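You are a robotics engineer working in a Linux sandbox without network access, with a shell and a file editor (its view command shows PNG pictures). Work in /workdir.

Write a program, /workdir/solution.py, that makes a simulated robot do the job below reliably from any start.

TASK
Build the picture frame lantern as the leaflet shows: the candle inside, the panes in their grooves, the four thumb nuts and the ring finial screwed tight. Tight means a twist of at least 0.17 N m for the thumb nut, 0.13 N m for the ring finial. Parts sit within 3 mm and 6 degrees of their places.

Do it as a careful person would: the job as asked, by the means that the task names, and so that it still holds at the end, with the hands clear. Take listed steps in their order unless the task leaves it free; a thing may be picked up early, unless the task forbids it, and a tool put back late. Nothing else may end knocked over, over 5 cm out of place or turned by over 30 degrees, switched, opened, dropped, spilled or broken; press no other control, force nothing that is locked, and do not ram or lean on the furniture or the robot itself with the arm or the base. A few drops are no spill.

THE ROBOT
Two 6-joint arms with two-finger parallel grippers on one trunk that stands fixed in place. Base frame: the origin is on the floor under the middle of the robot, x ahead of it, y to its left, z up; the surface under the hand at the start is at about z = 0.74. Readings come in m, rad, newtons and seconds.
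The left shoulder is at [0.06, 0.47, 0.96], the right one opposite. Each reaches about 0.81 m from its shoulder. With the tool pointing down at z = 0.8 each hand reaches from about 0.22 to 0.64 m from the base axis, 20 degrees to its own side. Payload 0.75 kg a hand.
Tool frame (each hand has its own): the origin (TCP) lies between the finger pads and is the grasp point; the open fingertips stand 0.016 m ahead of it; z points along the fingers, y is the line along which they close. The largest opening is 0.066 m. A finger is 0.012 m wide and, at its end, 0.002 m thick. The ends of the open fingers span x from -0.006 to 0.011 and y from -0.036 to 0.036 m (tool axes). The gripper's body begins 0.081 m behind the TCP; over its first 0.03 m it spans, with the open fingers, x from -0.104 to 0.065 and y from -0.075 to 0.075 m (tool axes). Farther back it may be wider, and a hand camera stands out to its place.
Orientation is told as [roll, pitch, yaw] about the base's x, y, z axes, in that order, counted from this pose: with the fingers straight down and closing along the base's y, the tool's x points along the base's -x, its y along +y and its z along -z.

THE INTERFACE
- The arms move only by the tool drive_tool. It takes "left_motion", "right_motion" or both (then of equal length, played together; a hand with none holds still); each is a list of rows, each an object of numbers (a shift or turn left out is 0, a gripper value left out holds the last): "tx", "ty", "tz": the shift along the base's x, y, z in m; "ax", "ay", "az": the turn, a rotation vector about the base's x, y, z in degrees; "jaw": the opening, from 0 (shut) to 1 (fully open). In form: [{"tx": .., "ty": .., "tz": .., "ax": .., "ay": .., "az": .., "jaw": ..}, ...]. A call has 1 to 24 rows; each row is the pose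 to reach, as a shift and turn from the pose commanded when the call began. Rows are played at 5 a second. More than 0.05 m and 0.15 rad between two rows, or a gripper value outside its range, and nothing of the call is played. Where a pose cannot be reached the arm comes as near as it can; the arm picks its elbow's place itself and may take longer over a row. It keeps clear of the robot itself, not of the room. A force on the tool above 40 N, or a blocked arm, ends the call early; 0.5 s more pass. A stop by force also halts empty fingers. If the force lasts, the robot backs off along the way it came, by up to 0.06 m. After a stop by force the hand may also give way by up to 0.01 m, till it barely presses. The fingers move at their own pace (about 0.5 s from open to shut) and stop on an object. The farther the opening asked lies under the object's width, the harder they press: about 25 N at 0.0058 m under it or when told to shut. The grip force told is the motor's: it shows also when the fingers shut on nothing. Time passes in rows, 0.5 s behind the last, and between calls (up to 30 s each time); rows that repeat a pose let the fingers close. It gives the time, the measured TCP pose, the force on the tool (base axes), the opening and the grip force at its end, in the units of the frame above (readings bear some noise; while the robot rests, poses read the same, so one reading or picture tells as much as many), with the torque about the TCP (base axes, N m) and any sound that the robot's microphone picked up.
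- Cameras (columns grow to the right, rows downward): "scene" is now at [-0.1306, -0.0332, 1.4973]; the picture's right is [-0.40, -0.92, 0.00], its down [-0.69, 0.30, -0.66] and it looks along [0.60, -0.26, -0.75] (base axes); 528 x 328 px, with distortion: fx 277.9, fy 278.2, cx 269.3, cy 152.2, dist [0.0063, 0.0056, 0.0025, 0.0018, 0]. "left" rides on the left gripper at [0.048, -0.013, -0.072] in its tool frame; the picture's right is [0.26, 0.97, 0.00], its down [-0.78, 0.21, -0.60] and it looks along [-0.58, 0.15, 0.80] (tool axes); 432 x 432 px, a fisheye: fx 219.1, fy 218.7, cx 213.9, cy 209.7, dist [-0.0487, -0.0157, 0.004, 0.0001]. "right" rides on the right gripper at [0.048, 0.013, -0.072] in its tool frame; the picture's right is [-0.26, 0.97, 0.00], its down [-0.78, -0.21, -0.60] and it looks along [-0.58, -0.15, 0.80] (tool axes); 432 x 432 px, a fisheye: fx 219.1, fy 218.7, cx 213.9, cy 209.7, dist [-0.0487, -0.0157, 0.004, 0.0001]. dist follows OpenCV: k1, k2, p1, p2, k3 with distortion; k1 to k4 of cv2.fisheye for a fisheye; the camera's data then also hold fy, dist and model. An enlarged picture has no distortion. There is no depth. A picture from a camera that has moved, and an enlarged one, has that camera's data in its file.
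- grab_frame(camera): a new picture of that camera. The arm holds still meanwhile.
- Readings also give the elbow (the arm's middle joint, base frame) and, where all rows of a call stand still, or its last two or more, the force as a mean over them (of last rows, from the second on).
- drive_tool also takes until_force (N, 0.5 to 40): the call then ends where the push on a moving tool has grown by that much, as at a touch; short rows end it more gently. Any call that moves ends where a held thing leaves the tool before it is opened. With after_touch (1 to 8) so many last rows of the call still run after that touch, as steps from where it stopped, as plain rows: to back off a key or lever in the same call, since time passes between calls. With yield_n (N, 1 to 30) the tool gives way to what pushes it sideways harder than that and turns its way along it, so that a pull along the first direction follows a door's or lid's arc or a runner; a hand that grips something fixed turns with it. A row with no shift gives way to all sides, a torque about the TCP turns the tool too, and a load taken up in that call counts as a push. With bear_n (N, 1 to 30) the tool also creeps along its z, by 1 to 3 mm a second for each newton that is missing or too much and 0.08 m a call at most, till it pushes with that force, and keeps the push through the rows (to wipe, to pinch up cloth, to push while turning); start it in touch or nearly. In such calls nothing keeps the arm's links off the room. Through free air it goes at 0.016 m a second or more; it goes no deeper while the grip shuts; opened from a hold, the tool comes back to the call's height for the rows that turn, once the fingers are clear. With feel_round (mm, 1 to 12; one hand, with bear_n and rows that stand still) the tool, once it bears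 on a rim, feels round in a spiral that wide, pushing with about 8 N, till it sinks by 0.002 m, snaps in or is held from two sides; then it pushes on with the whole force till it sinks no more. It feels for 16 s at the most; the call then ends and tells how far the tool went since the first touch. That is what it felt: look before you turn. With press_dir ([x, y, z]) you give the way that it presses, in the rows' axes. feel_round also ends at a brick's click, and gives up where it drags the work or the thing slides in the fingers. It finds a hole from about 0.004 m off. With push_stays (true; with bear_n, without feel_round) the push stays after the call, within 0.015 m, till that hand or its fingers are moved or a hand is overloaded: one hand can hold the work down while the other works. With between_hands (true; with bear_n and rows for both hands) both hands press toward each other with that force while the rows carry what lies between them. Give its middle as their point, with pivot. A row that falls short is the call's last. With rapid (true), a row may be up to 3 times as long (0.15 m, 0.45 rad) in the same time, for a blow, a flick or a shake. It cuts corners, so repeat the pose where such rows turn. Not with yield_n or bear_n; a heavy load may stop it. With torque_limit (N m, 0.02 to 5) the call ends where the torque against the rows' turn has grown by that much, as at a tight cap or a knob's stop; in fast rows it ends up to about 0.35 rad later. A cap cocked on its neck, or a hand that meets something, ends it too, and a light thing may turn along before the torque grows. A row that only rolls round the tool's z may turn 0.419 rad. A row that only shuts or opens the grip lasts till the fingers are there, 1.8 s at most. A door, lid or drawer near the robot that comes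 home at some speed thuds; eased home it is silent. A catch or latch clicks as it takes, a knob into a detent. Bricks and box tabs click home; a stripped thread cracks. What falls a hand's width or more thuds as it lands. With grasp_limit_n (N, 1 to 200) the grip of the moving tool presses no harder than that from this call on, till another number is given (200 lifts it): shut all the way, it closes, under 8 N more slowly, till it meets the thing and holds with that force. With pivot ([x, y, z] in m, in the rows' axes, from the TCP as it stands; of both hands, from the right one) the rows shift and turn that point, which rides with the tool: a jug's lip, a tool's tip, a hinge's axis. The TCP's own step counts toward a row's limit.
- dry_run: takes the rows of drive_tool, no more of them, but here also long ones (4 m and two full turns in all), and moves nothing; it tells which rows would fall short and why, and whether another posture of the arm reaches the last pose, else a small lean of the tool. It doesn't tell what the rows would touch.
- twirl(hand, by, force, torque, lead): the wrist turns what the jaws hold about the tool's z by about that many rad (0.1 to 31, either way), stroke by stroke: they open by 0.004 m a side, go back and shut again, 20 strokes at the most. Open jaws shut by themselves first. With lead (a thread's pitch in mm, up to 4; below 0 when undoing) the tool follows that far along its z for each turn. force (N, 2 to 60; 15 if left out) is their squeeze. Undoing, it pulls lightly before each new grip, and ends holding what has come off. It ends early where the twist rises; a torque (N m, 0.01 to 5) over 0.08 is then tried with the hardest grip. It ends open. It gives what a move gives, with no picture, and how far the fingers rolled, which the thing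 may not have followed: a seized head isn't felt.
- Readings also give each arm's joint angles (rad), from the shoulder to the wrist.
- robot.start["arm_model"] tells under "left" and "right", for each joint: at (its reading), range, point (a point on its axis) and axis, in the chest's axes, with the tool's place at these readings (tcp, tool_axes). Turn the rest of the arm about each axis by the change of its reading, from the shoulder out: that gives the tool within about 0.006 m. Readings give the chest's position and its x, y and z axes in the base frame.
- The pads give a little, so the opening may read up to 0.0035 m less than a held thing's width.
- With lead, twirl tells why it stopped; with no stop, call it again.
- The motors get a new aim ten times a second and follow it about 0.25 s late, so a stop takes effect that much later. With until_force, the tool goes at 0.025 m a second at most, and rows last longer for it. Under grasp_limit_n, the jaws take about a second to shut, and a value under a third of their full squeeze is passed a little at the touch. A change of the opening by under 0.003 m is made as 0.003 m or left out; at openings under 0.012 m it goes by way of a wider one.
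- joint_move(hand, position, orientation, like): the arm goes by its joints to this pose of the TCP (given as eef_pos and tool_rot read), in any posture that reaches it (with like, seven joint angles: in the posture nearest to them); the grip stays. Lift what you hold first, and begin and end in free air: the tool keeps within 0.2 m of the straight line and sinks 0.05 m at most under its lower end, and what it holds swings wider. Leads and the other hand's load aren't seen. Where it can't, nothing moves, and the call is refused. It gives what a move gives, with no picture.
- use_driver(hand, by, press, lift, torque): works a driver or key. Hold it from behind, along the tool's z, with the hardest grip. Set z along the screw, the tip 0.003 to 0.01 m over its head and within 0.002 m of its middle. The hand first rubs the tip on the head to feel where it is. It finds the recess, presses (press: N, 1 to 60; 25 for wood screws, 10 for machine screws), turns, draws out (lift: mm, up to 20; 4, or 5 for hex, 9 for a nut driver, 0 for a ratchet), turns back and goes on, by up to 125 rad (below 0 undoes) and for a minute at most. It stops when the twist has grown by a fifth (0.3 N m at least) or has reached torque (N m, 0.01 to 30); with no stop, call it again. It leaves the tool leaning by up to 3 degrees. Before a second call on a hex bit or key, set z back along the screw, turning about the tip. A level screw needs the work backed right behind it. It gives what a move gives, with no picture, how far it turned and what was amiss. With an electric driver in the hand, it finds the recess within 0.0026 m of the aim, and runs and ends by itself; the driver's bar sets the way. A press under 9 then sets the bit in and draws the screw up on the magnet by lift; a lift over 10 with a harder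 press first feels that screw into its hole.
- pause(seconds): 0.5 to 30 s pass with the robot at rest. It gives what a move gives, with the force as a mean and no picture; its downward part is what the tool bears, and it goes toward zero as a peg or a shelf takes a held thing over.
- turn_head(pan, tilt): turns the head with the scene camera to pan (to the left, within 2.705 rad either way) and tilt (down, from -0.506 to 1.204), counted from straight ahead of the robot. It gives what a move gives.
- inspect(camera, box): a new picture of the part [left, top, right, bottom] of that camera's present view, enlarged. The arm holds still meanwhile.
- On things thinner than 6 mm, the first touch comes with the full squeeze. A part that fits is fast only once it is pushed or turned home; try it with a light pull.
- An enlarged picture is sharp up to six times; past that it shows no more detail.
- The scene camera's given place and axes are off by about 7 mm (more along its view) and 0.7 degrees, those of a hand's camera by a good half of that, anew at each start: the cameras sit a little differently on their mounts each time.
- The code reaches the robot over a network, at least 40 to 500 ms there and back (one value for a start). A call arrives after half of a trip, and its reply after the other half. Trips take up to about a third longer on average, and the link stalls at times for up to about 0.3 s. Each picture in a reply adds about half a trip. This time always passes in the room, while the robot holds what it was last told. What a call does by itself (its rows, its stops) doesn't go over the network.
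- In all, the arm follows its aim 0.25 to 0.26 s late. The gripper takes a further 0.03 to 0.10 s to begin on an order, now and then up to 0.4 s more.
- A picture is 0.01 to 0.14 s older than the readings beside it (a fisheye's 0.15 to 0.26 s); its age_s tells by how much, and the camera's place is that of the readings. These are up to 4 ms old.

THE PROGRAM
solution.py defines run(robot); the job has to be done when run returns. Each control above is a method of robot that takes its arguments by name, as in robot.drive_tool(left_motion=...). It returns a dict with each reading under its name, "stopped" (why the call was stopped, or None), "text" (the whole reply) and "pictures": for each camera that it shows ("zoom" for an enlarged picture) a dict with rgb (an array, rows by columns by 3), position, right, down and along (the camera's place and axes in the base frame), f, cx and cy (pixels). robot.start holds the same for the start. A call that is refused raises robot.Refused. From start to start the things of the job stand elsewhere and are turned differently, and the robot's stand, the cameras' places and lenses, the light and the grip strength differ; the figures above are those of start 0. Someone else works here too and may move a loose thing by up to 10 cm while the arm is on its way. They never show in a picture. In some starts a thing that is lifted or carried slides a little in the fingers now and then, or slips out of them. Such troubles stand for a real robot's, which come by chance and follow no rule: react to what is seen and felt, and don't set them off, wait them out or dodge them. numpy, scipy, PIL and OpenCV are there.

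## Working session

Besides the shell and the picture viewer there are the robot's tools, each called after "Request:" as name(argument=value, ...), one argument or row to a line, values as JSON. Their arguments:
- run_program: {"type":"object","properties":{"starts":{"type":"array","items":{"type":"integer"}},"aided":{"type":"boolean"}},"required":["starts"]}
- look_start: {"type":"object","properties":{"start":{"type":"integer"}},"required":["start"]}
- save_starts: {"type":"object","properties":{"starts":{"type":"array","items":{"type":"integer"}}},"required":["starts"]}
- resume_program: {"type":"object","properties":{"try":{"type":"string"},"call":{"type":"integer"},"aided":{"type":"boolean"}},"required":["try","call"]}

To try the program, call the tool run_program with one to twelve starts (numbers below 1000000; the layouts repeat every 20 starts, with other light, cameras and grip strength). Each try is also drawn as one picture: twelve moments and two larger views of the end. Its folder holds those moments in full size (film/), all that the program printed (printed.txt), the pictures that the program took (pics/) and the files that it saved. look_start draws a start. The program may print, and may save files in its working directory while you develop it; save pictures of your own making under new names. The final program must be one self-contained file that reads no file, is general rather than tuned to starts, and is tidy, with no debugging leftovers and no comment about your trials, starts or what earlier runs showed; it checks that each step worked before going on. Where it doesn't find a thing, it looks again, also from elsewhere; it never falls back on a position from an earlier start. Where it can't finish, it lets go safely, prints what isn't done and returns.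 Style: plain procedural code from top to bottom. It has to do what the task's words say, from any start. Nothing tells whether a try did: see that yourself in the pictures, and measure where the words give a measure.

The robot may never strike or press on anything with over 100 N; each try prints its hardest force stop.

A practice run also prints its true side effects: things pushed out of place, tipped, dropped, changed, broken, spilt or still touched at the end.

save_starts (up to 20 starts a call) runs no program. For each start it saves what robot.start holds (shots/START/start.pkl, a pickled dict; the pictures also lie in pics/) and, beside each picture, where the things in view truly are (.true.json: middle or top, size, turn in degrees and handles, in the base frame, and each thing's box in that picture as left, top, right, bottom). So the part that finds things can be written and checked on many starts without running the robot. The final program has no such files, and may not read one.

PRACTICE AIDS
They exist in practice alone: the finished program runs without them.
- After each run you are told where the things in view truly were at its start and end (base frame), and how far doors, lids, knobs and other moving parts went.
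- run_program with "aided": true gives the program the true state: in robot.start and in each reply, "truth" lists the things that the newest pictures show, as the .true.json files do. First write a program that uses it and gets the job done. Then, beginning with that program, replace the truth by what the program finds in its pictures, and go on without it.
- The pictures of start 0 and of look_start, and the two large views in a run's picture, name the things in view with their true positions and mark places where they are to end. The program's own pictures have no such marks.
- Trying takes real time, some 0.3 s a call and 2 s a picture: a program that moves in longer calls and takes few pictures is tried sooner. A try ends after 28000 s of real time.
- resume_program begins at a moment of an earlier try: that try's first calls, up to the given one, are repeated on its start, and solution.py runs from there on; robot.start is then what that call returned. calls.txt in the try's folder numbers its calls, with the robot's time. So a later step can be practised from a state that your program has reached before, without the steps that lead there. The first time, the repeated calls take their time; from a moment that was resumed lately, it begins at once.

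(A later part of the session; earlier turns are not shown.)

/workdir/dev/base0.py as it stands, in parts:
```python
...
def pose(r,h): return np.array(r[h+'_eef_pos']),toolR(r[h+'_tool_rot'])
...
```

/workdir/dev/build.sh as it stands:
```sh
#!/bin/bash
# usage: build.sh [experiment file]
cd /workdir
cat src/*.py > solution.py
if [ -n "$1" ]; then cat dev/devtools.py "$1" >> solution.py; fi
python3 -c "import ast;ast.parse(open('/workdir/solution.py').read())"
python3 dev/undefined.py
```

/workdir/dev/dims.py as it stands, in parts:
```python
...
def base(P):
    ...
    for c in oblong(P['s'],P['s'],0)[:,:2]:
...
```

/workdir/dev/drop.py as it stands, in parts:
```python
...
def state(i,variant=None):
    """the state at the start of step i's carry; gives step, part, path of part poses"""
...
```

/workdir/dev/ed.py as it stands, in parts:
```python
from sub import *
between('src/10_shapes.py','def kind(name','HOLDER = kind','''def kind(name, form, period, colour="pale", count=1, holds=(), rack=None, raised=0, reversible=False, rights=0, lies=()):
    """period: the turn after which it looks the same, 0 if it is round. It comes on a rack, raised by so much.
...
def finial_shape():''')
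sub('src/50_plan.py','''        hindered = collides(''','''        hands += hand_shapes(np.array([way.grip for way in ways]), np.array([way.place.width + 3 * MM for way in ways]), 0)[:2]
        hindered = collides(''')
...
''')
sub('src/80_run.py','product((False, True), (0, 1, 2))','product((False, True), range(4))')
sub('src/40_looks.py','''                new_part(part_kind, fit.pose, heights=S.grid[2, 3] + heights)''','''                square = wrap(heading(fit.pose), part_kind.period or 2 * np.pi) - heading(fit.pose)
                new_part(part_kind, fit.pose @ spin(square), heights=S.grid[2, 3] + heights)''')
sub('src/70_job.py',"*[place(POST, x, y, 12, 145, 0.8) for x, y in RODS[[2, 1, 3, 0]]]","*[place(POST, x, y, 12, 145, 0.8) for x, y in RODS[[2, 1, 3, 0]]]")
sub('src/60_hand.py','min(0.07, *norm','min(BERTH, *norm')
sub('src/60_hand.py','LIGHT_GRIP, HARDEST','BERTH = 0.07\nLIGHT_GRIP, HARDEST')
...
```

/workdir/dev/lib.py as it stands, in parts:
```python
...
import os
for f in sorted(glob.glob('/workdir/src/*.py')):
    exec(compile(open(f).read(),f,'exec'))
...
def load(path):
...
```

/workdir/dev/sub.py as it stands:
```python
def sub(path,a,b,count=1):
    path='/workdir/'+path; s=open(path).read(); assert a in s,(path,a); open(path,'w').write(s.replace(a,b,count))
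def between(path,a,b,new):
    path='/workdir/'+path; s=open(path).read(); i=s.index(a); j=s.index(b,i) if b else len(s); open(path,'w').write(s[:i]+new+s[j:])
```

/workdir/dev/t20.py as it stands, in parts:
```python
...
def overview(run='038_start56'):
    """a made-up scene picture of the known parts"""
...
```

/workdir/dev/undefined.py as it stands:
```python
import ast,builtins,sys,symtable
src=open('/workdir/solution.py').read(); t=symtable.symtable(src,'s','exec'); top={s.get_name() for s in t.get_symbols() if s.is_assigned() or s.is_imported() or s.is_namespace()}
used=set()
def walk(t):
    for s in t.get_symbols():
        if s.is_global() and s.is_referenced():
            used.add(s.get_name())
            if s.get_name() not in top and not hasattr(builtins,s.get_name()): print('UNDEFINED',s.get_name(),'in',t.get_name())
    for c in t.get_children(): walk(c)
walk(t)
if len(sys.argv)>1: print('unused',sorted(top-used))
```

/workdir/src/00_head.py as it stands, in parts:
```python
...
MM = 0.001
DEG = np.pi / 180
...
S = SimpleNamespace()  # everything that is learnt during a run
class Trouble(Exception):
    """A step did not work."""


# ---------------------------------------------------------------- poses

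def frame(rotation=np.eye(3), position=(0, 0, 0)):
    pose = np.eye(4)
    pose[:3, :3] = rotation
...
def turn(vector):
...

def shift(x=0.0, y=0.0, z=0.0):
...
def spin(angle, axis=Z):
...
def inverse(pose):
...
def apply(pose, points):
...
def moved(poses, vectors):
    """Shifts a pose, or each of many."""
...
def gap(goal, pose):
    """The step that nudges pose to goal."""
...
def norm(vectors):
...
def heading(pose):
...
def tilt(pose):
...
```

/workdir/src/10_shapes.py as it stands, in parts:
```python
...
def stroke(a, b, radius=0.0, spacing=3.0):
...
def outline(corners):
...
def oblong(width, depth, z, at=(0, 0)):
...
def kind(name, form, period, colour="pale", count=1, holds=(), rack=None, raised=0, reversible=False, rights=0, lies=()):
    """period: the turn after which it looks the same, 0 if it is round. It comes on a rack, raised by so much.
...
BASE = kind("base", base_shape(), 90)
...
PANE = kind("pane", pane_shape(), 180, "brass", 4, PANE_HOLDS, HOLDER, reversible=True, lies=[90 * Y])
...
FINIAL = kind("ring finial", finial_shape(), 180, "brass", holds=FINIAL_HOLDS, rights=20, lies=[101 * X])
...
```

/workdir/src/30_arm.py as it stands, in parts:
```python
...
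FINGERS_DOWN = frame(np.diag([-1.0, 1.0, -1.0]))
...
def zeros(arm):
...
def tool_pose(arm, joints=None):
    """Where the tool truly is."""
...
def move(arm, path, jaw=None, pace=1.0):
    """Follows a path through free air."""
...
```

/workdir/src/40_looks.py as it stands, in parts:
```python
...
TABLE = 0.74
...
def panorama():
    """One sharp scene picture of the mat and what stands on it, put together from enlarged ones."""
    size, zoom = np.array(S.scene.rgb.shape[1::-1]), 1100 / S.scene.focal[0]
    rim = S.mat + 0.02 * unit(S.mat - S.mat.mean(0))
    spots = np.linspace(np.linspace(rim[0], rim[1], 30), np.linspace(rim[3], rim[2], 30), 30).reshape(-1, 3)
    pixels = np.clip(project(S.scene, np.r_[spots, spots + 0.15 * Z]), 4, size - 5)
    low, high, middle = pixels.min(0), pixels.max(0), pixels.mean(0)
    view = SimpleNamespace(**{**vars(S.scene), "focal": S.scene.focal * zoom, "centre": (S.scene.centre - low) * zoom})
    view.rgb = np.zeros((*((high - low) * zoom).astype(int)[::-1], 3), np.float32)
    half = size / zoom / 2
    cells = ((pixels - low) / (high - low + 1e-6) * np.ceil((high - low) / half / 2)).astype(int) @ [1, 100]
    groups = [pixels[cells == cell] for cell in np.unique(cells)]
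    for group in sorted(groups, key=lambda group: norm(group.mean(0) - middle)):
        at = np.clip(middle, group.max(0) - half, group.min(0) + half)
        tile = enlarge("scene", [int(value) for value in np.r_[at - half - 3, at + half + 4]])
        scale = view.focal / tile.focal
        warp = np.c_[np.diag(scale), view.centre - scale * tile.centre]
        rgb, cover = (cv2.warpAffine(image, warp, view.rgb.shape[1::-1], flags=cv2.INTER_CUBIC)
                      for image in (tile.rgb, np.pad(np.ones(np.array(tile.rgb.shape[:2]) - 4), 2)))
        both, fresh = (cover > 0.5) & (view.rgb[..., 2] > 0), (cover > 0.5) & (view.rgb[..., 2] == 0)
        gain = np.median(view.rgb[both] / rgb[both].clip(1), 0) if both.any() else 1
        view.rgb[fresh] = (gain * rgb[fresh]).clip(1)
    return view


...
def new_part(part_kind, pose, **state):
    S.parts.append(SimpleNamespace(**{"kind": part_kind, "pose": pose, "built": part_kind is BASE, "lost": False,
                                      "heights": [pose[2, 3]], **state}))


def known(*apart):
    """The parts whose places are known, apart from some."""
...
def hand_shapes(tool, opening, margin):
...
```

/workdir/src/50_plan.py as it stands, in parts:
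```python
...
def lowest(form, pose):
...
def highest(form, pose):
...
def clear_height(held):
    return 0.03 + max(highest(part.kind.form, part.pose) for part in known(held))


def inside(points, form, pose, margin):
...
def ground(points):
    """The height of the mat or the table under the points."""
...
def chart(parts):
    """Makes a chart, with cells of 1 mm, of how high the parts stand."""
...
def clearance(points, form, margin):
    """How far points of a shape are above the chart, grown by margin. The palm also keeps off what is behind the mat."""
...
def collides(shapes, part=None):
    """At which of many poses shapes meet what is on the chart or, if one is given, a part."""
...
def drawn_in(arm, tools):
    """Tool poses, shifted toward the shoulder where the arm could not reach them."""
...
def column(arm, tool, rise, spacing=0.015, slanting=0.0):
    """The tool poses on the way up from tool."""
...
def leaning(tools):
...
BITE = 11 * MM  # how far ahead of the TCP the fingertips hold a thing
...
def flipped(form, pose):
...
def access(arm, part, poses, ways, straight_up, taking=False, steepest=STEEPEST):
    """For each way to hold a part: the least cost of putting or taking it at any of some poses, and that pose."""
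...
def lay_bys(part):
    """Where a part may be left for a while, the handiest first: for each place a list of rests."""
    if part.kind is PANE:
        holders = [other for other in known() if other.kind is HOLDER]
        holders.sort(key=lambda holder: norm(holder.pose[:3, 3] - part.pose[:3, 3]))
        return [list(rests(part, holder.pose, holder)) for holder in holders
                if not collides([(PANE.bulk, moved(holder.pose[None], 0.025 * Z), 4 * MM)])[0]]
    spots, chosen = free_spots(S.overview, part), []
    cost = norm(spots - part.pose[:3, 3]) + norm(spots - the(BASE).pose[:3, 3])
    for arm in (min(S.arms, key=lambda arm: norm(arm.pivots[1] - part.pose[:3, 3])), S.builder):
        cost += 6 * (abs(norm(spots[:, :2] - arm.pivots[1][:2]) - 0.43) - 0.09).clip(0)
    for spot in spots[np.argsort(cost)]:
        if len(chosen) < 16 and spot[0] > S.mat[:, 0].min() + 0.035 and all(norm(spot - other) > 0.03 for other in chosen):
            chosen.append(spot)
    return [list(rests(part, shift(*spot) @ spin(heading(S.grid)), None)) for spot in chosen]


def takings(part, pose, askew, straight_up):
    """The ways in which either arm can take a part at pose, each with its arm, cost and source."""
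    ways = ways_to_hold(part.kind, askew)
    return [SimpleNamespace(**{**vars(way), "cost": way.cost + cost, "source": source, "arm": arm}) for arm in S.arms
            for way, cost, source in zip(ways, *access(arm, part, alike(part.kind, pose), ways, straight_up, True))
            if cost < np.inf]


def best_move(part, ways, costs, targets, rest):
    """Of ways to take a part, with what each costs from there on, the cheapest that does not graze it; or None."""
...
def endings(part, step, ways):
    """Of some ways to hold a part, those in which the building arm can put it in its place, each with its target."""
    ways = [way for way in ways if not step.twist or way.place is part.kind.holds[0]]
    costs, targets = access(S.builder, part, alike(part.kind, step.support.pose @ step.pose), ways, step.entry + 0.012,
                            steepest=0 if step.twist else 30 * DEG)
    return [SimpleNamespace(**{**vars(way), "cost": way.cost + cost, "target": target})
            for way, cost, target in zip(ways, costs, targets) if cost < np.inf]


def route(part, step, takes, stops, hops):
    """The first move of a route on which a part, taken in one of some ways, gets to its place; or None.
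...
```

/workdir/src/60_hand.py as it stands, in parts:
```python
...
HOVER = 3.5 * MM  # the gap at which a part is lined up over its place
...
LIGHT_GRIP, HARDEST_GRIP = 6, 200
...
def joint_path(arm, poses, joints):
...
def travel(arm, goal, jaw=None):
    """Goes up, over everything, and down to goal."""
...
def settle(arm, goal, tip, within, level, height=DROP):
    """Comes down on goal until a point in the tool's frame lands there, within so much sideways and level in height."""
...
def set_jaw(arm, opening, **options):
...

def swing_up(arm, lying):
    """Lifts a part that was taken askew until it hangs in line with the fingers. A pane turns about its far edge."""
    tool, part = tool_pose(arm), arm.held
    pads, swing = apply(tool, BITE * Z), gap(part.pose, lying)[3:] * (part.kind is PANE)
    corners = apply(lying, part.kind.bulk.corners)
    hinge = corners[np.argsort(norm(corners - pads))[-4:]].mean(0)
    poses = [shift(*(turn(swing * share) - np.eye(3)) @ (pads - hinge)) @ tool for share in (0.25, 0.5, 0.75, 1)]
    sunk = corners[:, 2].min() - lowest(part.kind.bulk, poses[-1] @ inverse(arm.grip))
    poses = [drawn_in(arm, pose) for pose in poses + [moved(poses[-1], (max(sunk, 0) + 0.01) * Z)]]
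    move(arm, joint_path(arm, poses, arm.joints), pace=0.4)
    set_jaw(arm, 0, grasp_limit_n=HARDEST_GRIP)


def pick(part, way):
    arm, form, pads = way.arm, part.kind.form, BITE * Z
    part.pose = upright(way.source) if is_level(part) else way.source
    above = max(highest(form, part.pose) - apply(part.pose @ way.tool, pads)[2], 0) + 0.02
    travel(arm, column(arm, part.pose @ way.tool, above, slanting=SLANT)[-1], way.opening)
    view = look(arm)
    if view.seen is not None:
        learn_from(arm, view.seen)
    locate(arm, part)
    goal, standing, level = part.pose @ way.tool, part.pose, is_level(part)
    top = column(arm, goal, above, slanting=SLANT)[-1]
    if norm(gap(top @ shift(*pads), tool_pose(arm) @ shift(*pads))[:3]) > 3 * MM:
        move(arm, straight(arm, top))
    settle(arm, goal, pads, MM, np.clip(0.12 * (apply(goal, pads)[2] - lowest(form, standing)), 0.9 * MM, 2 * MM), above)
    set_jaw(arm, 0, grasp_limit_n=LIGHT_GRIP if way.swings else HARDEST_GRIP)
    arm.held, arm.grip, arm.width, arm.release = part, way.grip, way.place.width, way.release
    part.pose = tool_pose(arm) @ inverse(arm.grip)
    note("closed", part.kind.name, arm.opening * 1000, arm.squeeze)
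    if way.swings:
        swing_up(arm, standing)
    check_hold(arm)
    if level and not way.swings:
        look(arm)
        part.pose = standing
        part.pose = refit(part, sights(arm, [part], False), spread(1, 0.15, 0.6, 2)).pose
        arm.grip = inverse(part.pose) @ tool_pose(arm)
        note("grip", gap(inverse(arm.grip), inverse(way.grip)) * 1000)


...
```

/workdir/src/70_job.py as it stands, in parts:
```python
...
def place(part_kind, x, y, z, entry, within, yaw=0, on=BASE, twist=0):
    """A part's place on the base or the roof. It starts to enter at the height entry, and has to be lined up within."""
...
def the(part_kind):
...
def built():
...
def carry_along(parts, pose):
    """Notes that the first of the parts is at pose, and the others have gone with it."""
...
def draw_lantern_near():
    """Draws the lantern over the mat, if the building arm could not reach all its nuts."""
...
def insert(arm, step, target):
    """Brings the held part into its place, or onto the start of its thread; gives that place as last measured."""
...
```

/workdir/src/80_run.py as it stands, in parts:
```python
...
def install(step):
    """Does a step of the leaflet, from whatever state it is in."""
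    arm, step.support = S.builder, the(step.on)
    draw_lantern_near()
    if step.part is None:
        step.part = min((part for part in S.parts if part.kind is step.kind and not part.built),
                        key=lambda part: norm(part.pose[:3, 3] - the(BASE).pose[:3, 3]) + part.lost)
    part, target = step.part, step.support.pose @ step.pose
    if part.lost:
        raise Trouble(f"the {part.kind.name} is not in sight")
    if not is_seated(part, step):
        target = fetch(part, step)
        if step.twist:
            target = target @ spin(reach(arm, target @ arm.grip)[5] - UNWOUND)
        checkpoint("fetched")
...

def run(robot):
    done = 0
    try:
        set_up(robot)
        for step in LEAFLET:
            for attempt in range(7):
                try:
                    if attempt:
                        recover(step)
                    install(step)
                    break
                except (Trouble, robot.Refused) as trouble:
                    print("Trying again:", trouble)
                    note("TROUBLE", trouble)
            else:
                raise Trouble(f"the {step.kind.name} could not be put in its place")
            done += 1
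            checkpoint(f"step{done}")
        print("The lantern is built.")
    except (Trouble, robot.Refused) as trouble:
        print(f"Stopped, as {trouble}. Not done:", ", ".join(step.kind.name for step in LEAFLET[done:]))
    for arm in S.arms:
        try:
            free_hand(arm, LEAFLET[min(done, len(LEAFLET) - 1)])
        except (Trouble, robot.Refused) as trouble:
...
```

```bash
cd /workdir/dev; python3 - <<'E'
from t21 import *
step,part,P=state(18); end,u=pickle.load(open('/tmp/drops/F_18.pkl','rb'))
for k in (28,30,17,33):
    part.pose=end[k]; chart(known(part)); tk=takings(part,part.pose,False,0.03); S.overview=overview(); stops=lay_bys(part)
    ok=[w for w in tk if best_move(part,[w],np.zeros(1),[None],None)]
    print(k,len(tk),'no graze',len(ok),sorted({(w.arm.name,[h is w.place for h in FINIAL.holds].index(True),round(np.arccos(-w.grip[2,2])/DEG),round(w.opening*1000)) for w in ok})[:12])
    print([ (s[0].pose[:2,3].round(2).tolist(),len(s)) for s in stops if s][:16])
    for s in stops[:3]:
        for r in s[:3]:
            print('  ',round(tilt(r.pose)/DEG),[ (a.name,round(access(a,part,r.puts,[w for w in tk if w.arm is a],r.entry)[0].min(),1)) for a in S.arms if any(w.arm is a for w in tk)], bool(route(part,step,takings(part,r.pose,False,0.03),[],0)))
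E
```

```text
28 78 no graze 78 [('left', 1, 65, 25), ('left', 1, 65, 34), ('left', 1, 70, 25), ('left', 1, 70, 34), ('left', 1, 75, 25), ('left', 1, 75, 34), ('left', 1, 80, 25), ('left', 1, 80, 34), ('left', 2, 75, 40), ('left', 2, 75, 49), ('left', 2, 80, 40), ('left', 2, 80, 49)]
[([0.33, -0.15], 9), ([0.3, -0.15], 12), ([0.33, -0.19], 11), ([0.33, -0.12], 8), ([0.3, -0.12], 12), ([0.3, -0.19], 12), ([0.27, -0.15], 12), ([0.33, -0.22], 11), ([0.33, -0.09], 9), ([0.27, -0.12], 12), ([0.27, -0.19], 12), ([0.3, -0.09], 12), ([0.3, -0.22], 12), ([0.35, -0.07], 8), ([0.39, -0.07], 6), ([0.33, -0.25], 12)]
   0 [('left', np.float64(inf)), ('right', np.float64(inf))] False
   0 [('left', np.float64(inf)), ('right', np.float64(4.5))] False
   0 [('left', np.float64(inf)), ('right', np.float64(3.9))] False
   0 [('left', np.float64(inf)), ('right', np.float64(inf))] False
   0 [('left', np.float64(inf)), ('right', np.float64(4.9))] False
   0 [('left', np.float64(inf)), ('right', np.float64(4.6))] False
   0 [('left', np.float64(inf)), ('right', np.float64(inf))] False
   0 [('left', np.float64(inf)), ('right', np.float64(4.5))] False
   0 [('left', np.float64(inf)), ('right', np.float64(4.2))] False
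30 105 no graze 105 [('left', 1, 50, 25), ('left', 1, 55, 25), ('left', 1, 60, 25), ('right', 1, 50, 25), ('right', 1, 55, 25), ('right', 1, 60, 25), ('right', 1, 65, 25), ('right', 1, 70, 25), ('right', 1, 75, 25), ('right', 1, 80, 25), ('right', 1, 85, 25), ('right', 1, 90, 25)]
[([0.33, -0.16], 9), ([0.33, -0.13], 8), ([0.33, -0.19], 11), ([0.39, -0.07], 6), ([0.33, -0.23], 11), ([0.33, -0.1], 9), ([0.39, -0.27], 12), ([0.3, -0.16], 12), ([0.35, -0.07], 8), ([0.36, -0.27], 8), ([0.3, -0.19], 12), ([0.3, -0.13], 12), ([0.33, -0.26], 12), ([0.3, -0.23], 12), ([0.3, -0.1], 12), ([0.42, -0.29], 12)]
   0 [('left', np.float64(inf)), ('right', np.float64(inf))] False
   0 [('left', np.float64(5.5)), ('right', np.float64(4.5))] False
   0 [('left', np.float64(inf)), ('right', np.float64(3.1))] False
   0 [('left', np.float64(inf)), ('right', np.float64(inf))] False
   0 [('left', np.float64(4.1)), ('right', np.float64(4.1))] False
   0 [('left', np.float64(inf)), ('right', np.float64(3.7))] False
   0 [('left', np.float64(inf)), ('right', np.float64(inf))] False
   0 [('left', np.float64(inf)), ('right', np.float64(4.5))] False
   0 [('left', np.float64(inf)), ('right', np.float64(4.2))] False
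17 28 no graze 28 [('left', 1, 130, 25), ('left', 1, 130, 34), ('left', 1, 135, 25), ('left', 1, 135, 34), ('left', 1, 140, 25), ('left', 1, 140, 34), ('left', 1, 145, 25), ('left', 1, 145, 34), ('right', 1, 130, 25), ('right', 1, 130, 34), ('right', 1, 135, 25), ('right', 1, 135, 34)]
[([0.33, -0.14], 8), ([0.3, -0.13], 12), ([0.33, -0.11], 8), ([0.33, -0.17], 9), ([0.3, -0.16], 12), ([0.3, -0.1], 12), ([0.33, -0.2], 11), ([0.33, -0.07], 12), ([0.27, -0.13], 12), ([0.3, -0.19], 12), ([0.36, -0.07], 7), ([0.27, -0.16], 12), ([0.27, -0.1], 12), ([0.3, -0.07], 12), ([0.33, -0.23], 11), ([0.27, -0.19], 12)]
   0 [('left', np.float64(inf)), ('right', np.float64(inf))] False
   0 [('left', np.float64(inf)), ('right', np.float64(inf))] False
   0 [('left', np.float64(inf)), ('right', np.float64(inf))] False
   0 [('left', np.float64(inf)), ('right', np.float64(inf))] False
   0 [('left', np.float64(inf)), ('right', np.float64(inf))] False
   0 [('left', np.float64(inf)), ('right', np.float64(inf))] False
   0 [('left', np.float64(inf)), ('right', np.float64(inf))] False
   0 [('left', np.float64(inf)), ('right', np.float64(inf))] False
   0 [('left', np.float64(inf)), ('right', np.float64(inf))] False
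33 186 no graze 186 [('left', 0, 70, 25), ('left', 0, 70, 34), ('left', 0, 75, 25), ('left', 0, 75, 34), ('left', 0, 80, 25), ('left', 0, 80, 34), ('left', 0, 85, 25), ('left', 0, 85, 34), ('left', 3, 75, 12), ('left', 3, 75, 21), ('left', 3, 80, 12), ('left', 3, 80, 21)]
[([0.33, -0.15], 9), ([0.39, -0.07], 6), ([0.33, -0.12], 8), ([0.33, -0.19], 11), ([0.35, -0.07], 8), ([0.33, -0.09], 9), ([0.33, -0.22], 11), ([0.39, -0.27], 12), ([0.3, -0.15], 12), ([0.3, -0.18], 12), ([0.3, -0.11], 12), ([0.36, -0.27], 8), ([0.32, -0.06], 12), ([0.33, -0.25], 12), ([0.3, -0.21], 12), ([0.3, -0.08], 12)]
   0 [('left', np.float64(inf)), ('right', np.float64(6.1))] False
   0 [('left', np.float64(inf)), ('right', np.float64(inf))] False
   0 [('left', np.float64(inf)), ('right', np.float64(inf))] False
   0 [('left', np.float64(inf)), ('right', np.float64(6.3))] False
   0 [('left', np.float64(inf)), ('right', np.float64(inf))] False
   0 [('left', np.float64(6.9)), ('right', np.float64(inf))] False
   0 [('left', np.float64(inf)), ('right', np.float64(5.9))] False
   0 [('left', np.float64(inf)), ('right', np.float64(inf))] False
   0 [('left', np.float64(inf)), ('right', np.float64(inf))] False
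```

```bash
cd /workdir/dev; cat > /tmp/e.py <<'E'
import sys; sys.path.insert(0,'/workdir/dev')
from sub import *
sub('src/50_plan.py','''    for spot in spots[np.argsort(cost)]:
        if len(chosen) < 16 and spot[0] > S.mat[:, 0].min() + 0.035 and all(norm(spot - other) > 0.03 for other in chosen):
            chosen.append(spot)
''','''    for spot in spots[np.argsort(cost)]:
        apart = all(norm(spot - other) > 0.025 + 0.004 * len(chosen) for other in chosen)
        if apart and len(chosen) < 16 and spot[0] > S.mat[:, 0].min() + 0.035:
            chosen.append(spot)
''')
between('src/60_hand.py','def swing_up','def pick','''def scoop_up(arm, way, lying):
    """Lifts the edge of a pane on one finger, about its far edge, until the pane is in line with the fingers."""
    tool = tool_pose(arm)
    pads, swing = apply(tool, BITE * Z), gap(tool @ inverse(way.grip), lying)[3:]
    corners = apply(lying, PANE.bulk.corners)
    hinge = corners[np.argsort(norm(corners - pads))[-4:]].mean(0)
    poses = [moved(tool, (turn(swing * share) - np.eye(3)) @ (pads - hinge)) for share in (0.25, 0.5, 0.75, 1)]
    move(arm, joint_path(arm, [drawn_in(arm, pose) for pose in poses], arm.joints), pace=0.3)


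def take_askew(arm, part, way):
    """Takes a part that is not in line with the fingers: lightly, until it is off the ground and can swing in line."""
    lying = part.pose
    if part.kind is PANE:
        scoop_up(arm, way, lying)
    set_jaw(arm, 0, grasp_limit_n=LIGHT_GRIP)
    sunk = lowest(part.kind.bulk, lying) - lowest(part.kind.bulk, tool_pose(arm) @ inverse(way.grip))
    move(arm, joint_path(arm, column(arm, tool_pose(arm), max(sunk, 0) + 0.01)[1:], arm.joints), pace=0.4)


''')
sub('src/60_hand.py','''    set_jaw(arm, 0, grasp_limit_n=LIGHT_GRIP if way.swings else HARDEST_GRIP)
''','''    if way.swings:
        take_askew(arm, part, way)
    set_jaw(arm, 0, grasp_limit_n=HARDEST_GRIP)
''')
sub('src/60_hand.py','''    if way.swings:
        swing_up(arm, standing)
''','')
E
python3 /tmp/e.py; export OMP_NUM_THREADS=1; (timeout 500 python3 t21.py F 18 > /tmp/fin.txt 2>&1 &) ; python3 drop.py G 2 3 4 7 16 2>&1 | tail -5; timeout 300 python3 t21.py G 2 3 4 7 16; cat /tmp/fin.txt
```

```text
2 candle 5 s  off 1 upright 13 inverted 0 side 19 raised 15
3 post 4 s  off 0 upright 4 inverted 0 side 13 raised 13
4 post 3 s  off 0 upright 7 inverted 0 side 21 raised 5
7 pane 4 s  off 0 upright 1 inverted 0 side 15 raised 13
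16 roof 3 s  off 0 upright 18 inverted 0 side 0 raised 10
2 candle {'off': 1, 'ok0': 13, 'ok1': 17, 'ok2': 9} 142 s
3 post {'nograsp': 5, 'noroute': 1, 'ok0': 9, 'ok1': 6, 'ok2': 6, 'skew1': 4, 'skew2': 9} 53 s
4 post {'nograsp': 8, 'ok0': 13, 'ok1': 7, 'ok2': 3, 'skew1': 3, 'skew2': 6} 40 s
7 pane {'nograsp': 9, 'ok0': 9, 'ok1': 8, 'ok2': 1, 'skew0': 10, 'skew2': 3} 10 s
16 roof {'nograsp': 7, 'noroute': 4, 'ok0': 19, 'ok1': 9, 'skew1': 1} 28 s
18 ring finial {'nograsp': 2, 'ok0': 2, 'ok1': 17, 'ok2': 16, 'seated': 1, 'skew1': 2} 231 s
```

```bash
cd /workdir/dev; cat > t22.py <<'E'
from t21 import *
tag=sys.argv[1]
for i in map(int,sys.argv[2:]):
    step,part,P=state(i); end,u=pickle.load(open(f'/tmp/drops/{tag}_{i}.pkl','rb')); res=pickle.load(open(f'/tmp/drops/{tag}_{i}_res.pkl','rb')); base=the(BASE); home=base.pose.copy()
    for k,(e,(r,_)) in enumerate(zip(end,res)):
        if not r.startswith('no'): continue
        part.pose=flipped(part.kind.form,e) if part.kind.reversible and e[2,2]<0 else e
        form=part.kind.form; part.pose=shift(z=max((ground(apply(part.pose,form.corners))-apply(part.pose,form.corners)[:,2]).max(),0))@part.pose
        out=[]
        for name,d in (('FL',(-1,1)),('FR',(-1,-1)),('BL',(1,1)),('BR',(1,-1))):
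            chart(known(*built()))
            v=np.r_[d,0]*0.032; path=np.array([moved(home,v*s+6*MM*Z) for s in (0.3,0.6,1)])
            if collides([(BASE.form,path,2*MM)]).any(): continue
            carry_along(built(),moved(home,v)); chart(known(part))
            out.append((name,len(takings(part,part.pose,False,0.03)),len(takings(part,part.pose,True,0.03))))
            carry_along(built(),home)
        print(i,k,r,((apply(part.pose,form.middle)-[0,0,S.grid[2,3]])*1000).round(),part.pose[:3,2],out,flush=True)
E
export OMP_NUM_THREADS=1; python3 t22.py G 3 4 > /tmp/a.txt 2>&1 & python3 t22.py G 7 16; wait; cat /tmp/a.txt
```

```text
7 11 nograsp [ 527. -227.   12.] [-0.3  -0.95  0.07] []
7 16 nograsp [ 487. -283.   21.] [ 0.86 -0.51  0.01] [('FL', 0, 8), ('BL', 0, 23)]
7 17 nograsp [ 517. -291.   17.] [-0.99  0.13  0.  ] [('FL', 0, 0), ('FR', 0, 0), ('BL', 0, 1)]
7 26 nograsp [ 554. -185.    1.] [-0.11  0.99  0.  ] [('FL', 0, 0), ('FR', 0, 0), ('BL', 0, 0), ('BR', 0, 0)]
7 29 nograsp [ 561. -141.    1.] [-0.07  1.    0.  ] [('FL', 0, 0), ('FR', 0, 0), ('BL', 0, 0), ('BR', 0, 0)]
7 30 nograsp [ 549. -159.    8.] [-0.43  0.9   0.09] [('FL', 0, 1), ('FR', 0, 0)]
7 34 nograsp [ 535. -198.   10.] [-0.43  0.9   0.1 ] []
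7 35 nograsp [ 550. -108.    2.] [-1.   -0.03  0.05] [('FL', 0, 0), ('FR', 0, 0)]
7 37 nograsp [ 571. -131.   21.] [ 0.04 -1.    0.  ] [('FL', 0, 0), ('FR', 0, 0), ('BL', 0, 0), ('BR', 0, 0)]
16 19 noroute [457. -44.  28.] [ 0.08  0.65 -0.75] [('FR', 2, 0), ('BR', 2, 0)]
16 20 nograsp [452. -44.  26.] [-0.46  0.56 -0.69] []
16 21 nograsp [461. -40.  22.] [-0.82  0.09 -0.56] [('FR', 32, 8), ('BR', 32, 8)]
16 22 noroute [471. -43.  22.] [-0.83  0.02 -0.56] [('FR', 16, 10), ('BR', 16, 10)]
16 23 nograsp [464. -40.  25.] [-0.75  0.12 -0.65] [('FR', 0, 4), ('BR', 0, 6)]
16 24 nograsp [471. -44.  25.] [-0.75  0.12 -0.65] [('FR', 0, 6)]
16 25 nograsp [463. -37.  25.] [-0.73  0.21 -0.65] [('BR', 0, 8)]
16 26 noroute [464. -38.  25.] [-0.76  0.05 -0.65] [('FR', 2, 6), ('BR', 2, 6)]
16 27 noroute [467. -29.  22.] [-0.76 -0.32 -0.56] [('FL', 0, 0), ('FR', 0, 8), ('BR', 0, 13)]
16 28 nograsp [443. -23.  24.] [-0.03 -0.78 -0.62] [('FL', 0, 0), ('FR', 0, 0), ('BL', 0, 0), ('BR', 0, 0)]
16 29 nograsp [430. -26.  24.] [ 0.75 -0.18 -0.63] [('FR', 0, 0), ('BR', 0, 0)]
3 14 nograsp [ 516. -245.   10.] [-0.44 -0.9   0.  ] [('FL', 31, 54), ('FR', 10, 52)]
3 23 nograsp [ 464. -246.   23.] [-0.55  0.81  0.22] []
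3 26 nograsp [ 526. -149.   20.] [-0.82 -0.53  0.22] []
3 29 nograsp [530. -98.  10.] [-0.46 -0.89  0.  ] [('FL', 28, 48), ('FR', 94, 53)]
3 32 noroute [ 537. -140.   18.] [-0.96  0.1   0.24] []
3 35 nograsp [ 470. -190.   28.] [-0.95 -0.3   0.  ] []
4 18 nograsp [ 466. -203.   28.] [0.06 1.   0.  ] []
4 21 nograsp [ 515. -247.   10.] [-1.   -0.02  0.  ] [('FL', 22, 14), ('BL', 0, 5)]
4 22 nograsp [ 508. -254.   10.] [ 1.   -0.04  0.  ] [('FL', 42, 17), ('BL', 0, 7)]
4 28 nograsp [ 512. -207.   10.] [ 0.12 -0.99  0.  ] [('FL', 116, 70), ('FR', 110, 26)]
4 29 nograsp [ 465. -196.   28.] [0.05 1.   0.  ] []
4 30 nograsp [ 510. -268.   10.] [ 0.99 -0.15  0.  ] [('FL', 32, 18), ('BL', 0, 14)]
4 32 nograsp [ 520. -272.   10.] [-0.76  0.65  0.  ] [('FL', 0, 20), ('BL', 0, 8)]
4 38 nograsp [ 545. -187.   10.] [-0.47 -0.88  0.  ] [('FL', 2, 21), ('FR', 2, 14), ('BL', 0, 0)]
```

```bash
cd /workdir; cat > dev/final.py <<'E'
"""src without the logging lines -> solution.py"""
import glob,re,ast,sys
text=''.join(open(f).read() for f in sorted(glob.glob('/workdir/src/*.py')))
lines=[l for l in text.split('\n') if not re.match(r'\s+(note|shot|checkpoint|_sag|keep_views)\(',l)]
text=re.sub(r'\n{4,}','\n\n\n','\n'.join(lines)); ast.parse(text)
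open(sys.argv[1] if len(sys.argv)>1 else '/workdir/solution.py','w').write(text)
for n,l in enumerate(text.split('\n'),1):
    if len(l)>120: print(n,len(l),l.strip()[:200])
print(len(text.split('\n')),'lines')
E
python3 dev/final.py; python3 dev/undefined.py u; python3 -m pyflakes solution.py 2>&1 | head
```

```text
230 135 pieces += stroke((-33 * side, 0, 11), (33 * side, 0, 97), 0.9, 12) if whole else outline(oblong(8.4, 2.8, 0, (39.1 * side, 0)))
273 121 def kind(name, form, period, colour="pale", count=1, holds=(), rack=None, raised=0, reversible=False, rights=0, lies=()):
1183 121 """How far points of a shape are above the chart, grown by margin. The palm also keeps off what is behind the mat."""
1200 122 meets = clearance(points, form, margin) < 0 if part is None else inside(points, part.kind.bulk, part.pose, margin)
1241 124 cost = leaning(tools) / (10 * DEG) + 0.3 * yaw + (stretch - 0.565).clip(0) / 0.008 + 2 * (abs(joints[:, 3]) - 1).clip(0)
1306 126 for lean, roll, yaw in product(np.arange(-place.scope, place.scope + 1e-6, 10 * DEG), np.arange(-30, 31, 10) * DEG, yaws):
1332 127 hands += hand_shapes(np.array([way.grip for way in ways]), np.array([way.place.width + 3 * MM for way in ways]), 0)[:2]
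1372 138 yield SimpleNamespace(pose=pose, puts=np.array(poses), holder=holder, entry=0.032 if holder else 0.022, takes=None, routes={})
1409 126 return SimpleNamespace(**{**vars(way), "cost": way.cost + costs[number], "target": targets[number], "rest": rest})
1677 121 settle(arm, goal, pads, MM, np.clip(0.12 * (apply(goal, pads)[2] - lowest(form, standing)), 0.9 * MM, 2 * MM), above)
1802 129 goals = np.array([moved(base.pose, turn(angle * DEG * Z) @ needed / np.cos(angle * DEG)) for angle in (0, 25, -25, 45, -45)])
1832 141 foot = inverse(arm.grip) @ inverse(target) @ shift(*apply(target, arm.held.kind.form.middle)[:2], lowest(arm.held.kind.form, target))
2110 121 places = np.linspace(S.mat[np.argsort(S.mat[:, 1])[:2]].mean(0), S.mat[np.argsort(S.mat[:, 1])[2:]].mean(0), 9)[1::2]
2213 125 travel(arm, part.pose @ shift(z=0.06) @ spin(-heading(part.pose)) @ FINGERS_DOWN, 2 * part.kind.form.half[0] + 0.014)
2220 126 part.pose = step.support.pose @ step.pose @ spin(heading(inverse(step.pose) @ inverse(step.support.pose) @ part.pose))
2291 lines
unused ['run']
python3.13: No module named pyflakes
```

```bash
cd /workdir; cat > /tmp/e.py <<'E'
import sys; sys.path.insert(0,'/workdir/dev')
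from sub import *
sub('src/10_shapes.py','''        pieces += stroke((-33 * side, 0, 11), (33 * side, 0, 97), 0.9, 12) if whole else outline(oblong(8.4, 2.8, 0, (39.1 * side, 0)))
''','''        wire = stroke((-33 * side, 0, 11), (33 * side, 0, 97), 0.9, 12)
        pieces += wire if whole else outline(oblong(8.4, 2.8, 0, (39.1 * side, 0)))
''')
sub('src/10_shapes.py','''def kind(name, form, period, colour="pale", count=1, holds=(), rack=None, raised=0, reversible=False, rights=0, lies=()):''','''def kind(name, form, period, colour="pale", count=1, holds=(), rack=None, raised=0, reversible=False, rights=0,
         lies=()):''')
sub('src/50_plan.py','''"""How far points of a shape are above the chart, grown by margin. The palm also keeps off what is behind the mat."""''','''"""How far points of a shape are above the chart, grown by margin. The palm also shuns what is behind the mat."""''')
sub('src/50_plan.py','''        meets = clearance(points, form, margin) < 0 if part is None else inside(points, part.kind.bulk, part.pose, margin)
''','''        meets = inside(points, part.kind.bulk, part.pose, margin) if part else clearance(points, form, margin) < 0
''')
sub('src/50_plan.py','''    cost = leaning(tools) / (10 * DEG) + 0.3 * yaw + (stretch - 0.565).clip(0) / 0.008 + 2 * (abs(joints[:, 3]) - 1).clip(0)
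    return np.where(within, cost, np.inf)''','''    awkward = (stretch - 0.565).clip(0) / 0.008 + 2 * (abs(joints[:, 3]) - 1).clip(0)
    return np.where(within, leaning(tools) / (10 * DEG) + 0.3 * yaw + awkward, np.inf)''')
sub('src/50_plan.py','''    for lean, roll, yaw in product(np.arange(-place.scope, place.scope + 1e-6, 10 * DEG), np.arange(-30, 31, 10) * DEG, yaws):
''','''    leans = np.arange(-place.scope, place.scope + 1e-6, 10 * DEG)
    for lean, roll, yaw in product(leans, np.arange(-30, 31, 10) * DEG, yaws):
''')
sub('src/50_plan.py','''        hands += hand_shapes(np.array([way.grip for way in ways]), np.array([way.place.width + 3 * MM for way in ways]), 0)[:2]
''','''        widths = np.array([way.place.width for way in ways])
        hands += hand_shapes(np.array([way.grip for way in ways]), widths + 3 * MM, 0)[:2]
''')
sub('src/50_plan.py','''            yield SimpleNamespace(pose=pose, puts=np.array(poses), holder=holder, entry=0.032 if holder else 0.022, takes=None, routes={})
''','''            entry = 0.032 if holder else 0.022
            yield SimpleNamespace(pose=pose, puts=np.array(poses), holder=holder, entry=entry, takes=None, routes={})
''')
sub('src/50_plan.py','''            return SimpleNamespace(**{**vars(way), "cost": way.cost + costs[number], "target": targets[number], "rest": rest})
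''','''            return amended(way, cost=way.cost + costs[number], target=targets[number], rest=rest)
''')
sub('src/50_plan.py','''[SimpleNamespace(**{**vars(way), "cost": way.cost + cost, "source": source, "arm": arm}) for arm in S.arms''','''[amended(way, cost=way.cost + cost, source=source, arm=arm) for arm in S.arms''')
sub('src/50_plan.py','''[SimpleNamespace(**{**vars(way), "cost": way.cost + cost, "target": target})''','''[amended(way, cost=way.cost + cost, target=target)''')
sub('src/40_looks.py','''SimpleNamespace(**{**vars(S.scene), "focal": S.scene.focal * zoom, "centre": (S.scene.centre - low) * zoom})''','''amended(S.scene, focal=S.scene.focal * zoom, centre=(S.scene.centre - low) * zoom)''')
sub('src/40_looks.py','''    S.parts.append(SimpleNamespace(**{"kind": part_kind, "pose": pose, "built": part_kind is BASE, "lost": False,
                                      "heights": [pose[2, 3]], **state}))''','''    part = SimpleNamespace(kind=part_kind, pose=pose, built=part_kind is BASE, lost=False, heights=[pose[2, 3]])
    S.parts.append(amended(part, **state))''')
sub('src/00_head.py','''    """A step did not work."""

''','''    """A step did not work."""


def amended(record, **changes):
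    return SimpleNamespace(**{**vars(record), **changes})

''')
sub('src/60_hand.py','''    settle(arm, goal, pads, MM, np.clip(0.12 * (apply(goal, pads)[2] - lowest(form, standing)), 0.9 * MM, 2 * MM), above)
''','''    leeway = np.clip(0.12 * (apply(goal, pads)[2] - lowest(form, standing)), 0.9 * MM, 2 * MM)
    settle(arm, goal, pads, MM, leeway, above)
''')
sub('src/70_job.py','''    goals = np.array([moved(base.pose, turn(angle * DEG * Z) @ needed / np.cos(angle * DEG)) for angle in (0, 25, -25, 45, -45)])
''','''    angles = np.array([0, 25, -25, 45, -45]) * DEG
    goals = np.array([moved(base.pose, turn(angle * Z) @ needed / np.cos(angle)) for angle in angles])
''')
sub('src/70_job.py','''        foot = inverse(arm.grip) @ inverse(target) @ shift(*apply(target, arm.held.kind.form.middle)[:2], lowest(arm.held.kind.form, target))
        settle(arm, shift(z=step.entry + HOVER) @ target @ arm.grip, foot[:3, 3], 2 * step.within, 2 * MM)''','''        form = arm.held.kind.form
        foot = apply(inverse(target @ arm.grip), [*apply(target, form.middle)[:2], lowest(form, target)])
        settle(arm, shift(z=step.entry + HOVER) @ target @ arm.grip, foot, 2 * step.within, 2 * MM)''')
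sub('src/75_hunt.py','''    places = np.linspace(S.mat[np.argsort(S.mat[:, 1])[:2]].mean(0), S.mat[np.argsort(S.mat[:, 1])[2:]].mean(0), 9)[1::2]
''','''    places = np.linspace(*S.mat[np.argsort(S.mat[:, 1])].reshape(2, 2, 3).mean(1), 9)[1::2]
''')
sub('src/80_run.py','''        travel(arm, part.pose @ shift(z=0.06) @ spin(-heading(part.pose)) @ FINGERS_DOWN, 2 * part.kind.form.half[0] + 0.014)
''','''        travel(arm, shift(*apply(part.pose, 0.06 * Z)) @ FINGERS_DOWN, 2 * part.kind.form.half[0] + 0.014)
''')
sub('src/80_run.py','''        part.pose = step.support.pose @ step.pose @ spin(heading(inverse(step.pose) @ inverse(step.support.pose) @ part.pose))
''','''        seat = step.support.pose @ step.pose
        part.pose = seat @ spin(heading(inverse(seat) @ part.pose))
''')
sub('src/80_run.py','''    arm, step.support = S.builder, the(step.on)
    draw_lantern_near()
''','''    arm, step.support = S.builder, the(step.on)
    if step.support.lost:
        raise Trouble(f"the {step.on.name} is not in sight")
    draw_lantern_near()
''')
sub('src/50_plan.py','''max(highest(part.kind.form, part.pose) for part in known(held))''','''max((highest(part.kind.form, part.pose) for part in known(held)), default=TABLE + 0.15)''')
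sub('src/80_run.py','''def run(robot):
    done = 0
''','''def run(robot):
    done, troubles = 0, (Trouble, ValueError, robot.Refused)
''')
sub('src/80_run.py','except (Trouble, robot.Refused) as trouble','except troubles as trouble',9)
E
python3 /tmp/e.py; python3 dev/final.py; python3 dev/undefined.py u; cd dev; python3 t20.py 2>&1 | cut -c1-150 | grep -v "^    " | head -40
```

```text
2306 lines
unused ['run']
652 1212 [('base', 754), ('crown plate', 448), ('roof', 1265), ('post', 410), ('pane', 348), ('beaded ring', 824), ('candle', 1026), ('hood', 758), ('
RELAY candle cup left 0.01  [ 0.  0. 14.] [ 0.26 -0.04  0.74] yaw 0.0 0.65 lean 0.0 0.0 tilt 0.0 0.0 open 52.0
PLAN candle cup right 0.01  [ 0.  0. 14.] [ 0.43 -0.16  0.75] yaw 0.65 1.23 lean 0.0 0.01 tilt 0.0 0.01 open 52.0
PLAN beaded ring right 1.07  [0.  0.  6.5] [ 0.43 -0.16  0.76] yaw 11.84 1.23 lean 5.0 4.99 tilt 0.0 0.01 open 66.0
RELAY candle left 0.01  [ 0.  0. 40.] [ 0.26 -0.04  0.74] yaw -0.09 0.65 lean 0.0 0.0 tilt 0.0 0.0 open 44.0
PLAN candle right 0.01  [ 0.  0. 40.] [ 0.43 -0.16  0.76] yaw 0.65 1.23 lean 0.0 0.01 tilt 0.0 0.01 open 44.0
PLAN post right 0.01  [ 0.  0. 62.] [ 0.38 -0.11  0.75] yaw 0.26 1.23 lean 0.0 0.01 tilt 0.0 0.01 open 36.0
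PLAN post right 2.46  [ 0.  0. 62.] [ 0.48 -0.11  0.75] yaw 0.21 1.23 lean 10.0 9.99 tilt 0.0 0.01 open 36.0
PLAN post right 0.01  [ 0.  0. 62.] [ 0.38 -0.21  0.75] yaw 0.85 1.23 lean 0.0 0.01 tilt 0.0 0.01 open 36.0
PLAN post right 0.01  [ 0.  0. 62.] [ 0.48 -0.21  0.75] yaw 0.27 1.23 lean 0.0 0.01 tilt 0.0 0.01 open 36.0
PLAN pane right 0.53  [  0.   0. 100.] [ 0.43 -0.11  0.76] yaw 0.61 1.23 lean 0.0 0.01 tilt 0.0 0.01 open 19.0
PLAN pane right 0.47  [  0.   0. 100.] [ 0.38 -0.16  0.76] yaw 0.49 -88.77 lean 0.0 0.01 tilt 0.0 0.01 open 19.0
PLAN pane right 1.6  [  0.   0. 100.] [ 0.48 -0.16  0.76] yaw 0.39 -88.77 lean 5.0 5.0 tilt 0.0 0.01 open 19.0
PLAN pane right 0.01  [  0.   0. 100.] [ 0.43 -0.21  0.76] yaw 0.32 1.23 lean 0.0 0.01 tilt 0.0 0.01 open 19.0
RELAY crown plate left 4.54  [ 0.  49.   6.5] [0.3  0.13 0.74] yaw 0.67 0.65 lean 0.0 0.0 tilt 0.0 0.0 open 46.0
PLAN crown plate right 4.53  [ 0.  49.   6.5] [ 0.43 -0.16  0.87] yaw 0.65 1.23 lean 10.0 9.99 tilt 0.0 0.01 open 46.0
PLAN thumb nut right 0.01  [0.  0.  7.5] [ 0.38 -0.11  0.88] yaw 0.01 1.23 lean 0.0 0.01 tilt 0.0 0.01 open 38.0
PLAN thumb nut right 1.64  [0.  0.  7.5] [ 0.48 -0.11  0.88] yaw 0.01 1.23 lean 0.0 0.01 tilt 0.0 0.01 open 38.0
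PLAN thumb nut right 0.01  [0.  0.  7.5] [ 0.38 -0.21  0.88] yaw 0.01 1.23 lean 0.0 0.01 tilt 0.0 0.01 open 38.0
PLAN thumb nut right 0.01  [0.  0.  7.5] [ 0.48 -0.21  0.88] yaw 0.02 1.23 lean 0.0 0.01 tilt 0.0 0.01 open 38.0
PLAN roof right 8.19  [ 0.  0. 42.] [ 0.43 -0.16  0.87] yaw 0.64 1.23 lean 30.0 29.99 tilt 0.0 0.01 open 44.0
PLAN hood right 0.01  [0.  0.  6.5] [ 0.43 -0.16  0.92] yaw -0.0 1.23 lean 0.0 0.01 tilt 0.0 0.01 open 62.0
PLAN ring finial right 0.48  [0.  0.  7.5] [ 0.43 -0.16  0.93] yaw -89.55 1.23 lean 0.0 0.01 tilt 0.0 0.01 open 34.0
```

```bash
cd /workdir; cat dev/none.py; bash dev/build.sh dev/none.py; rm -rf src_1125; cp -r src src_1125
```

```text
(no output)
```

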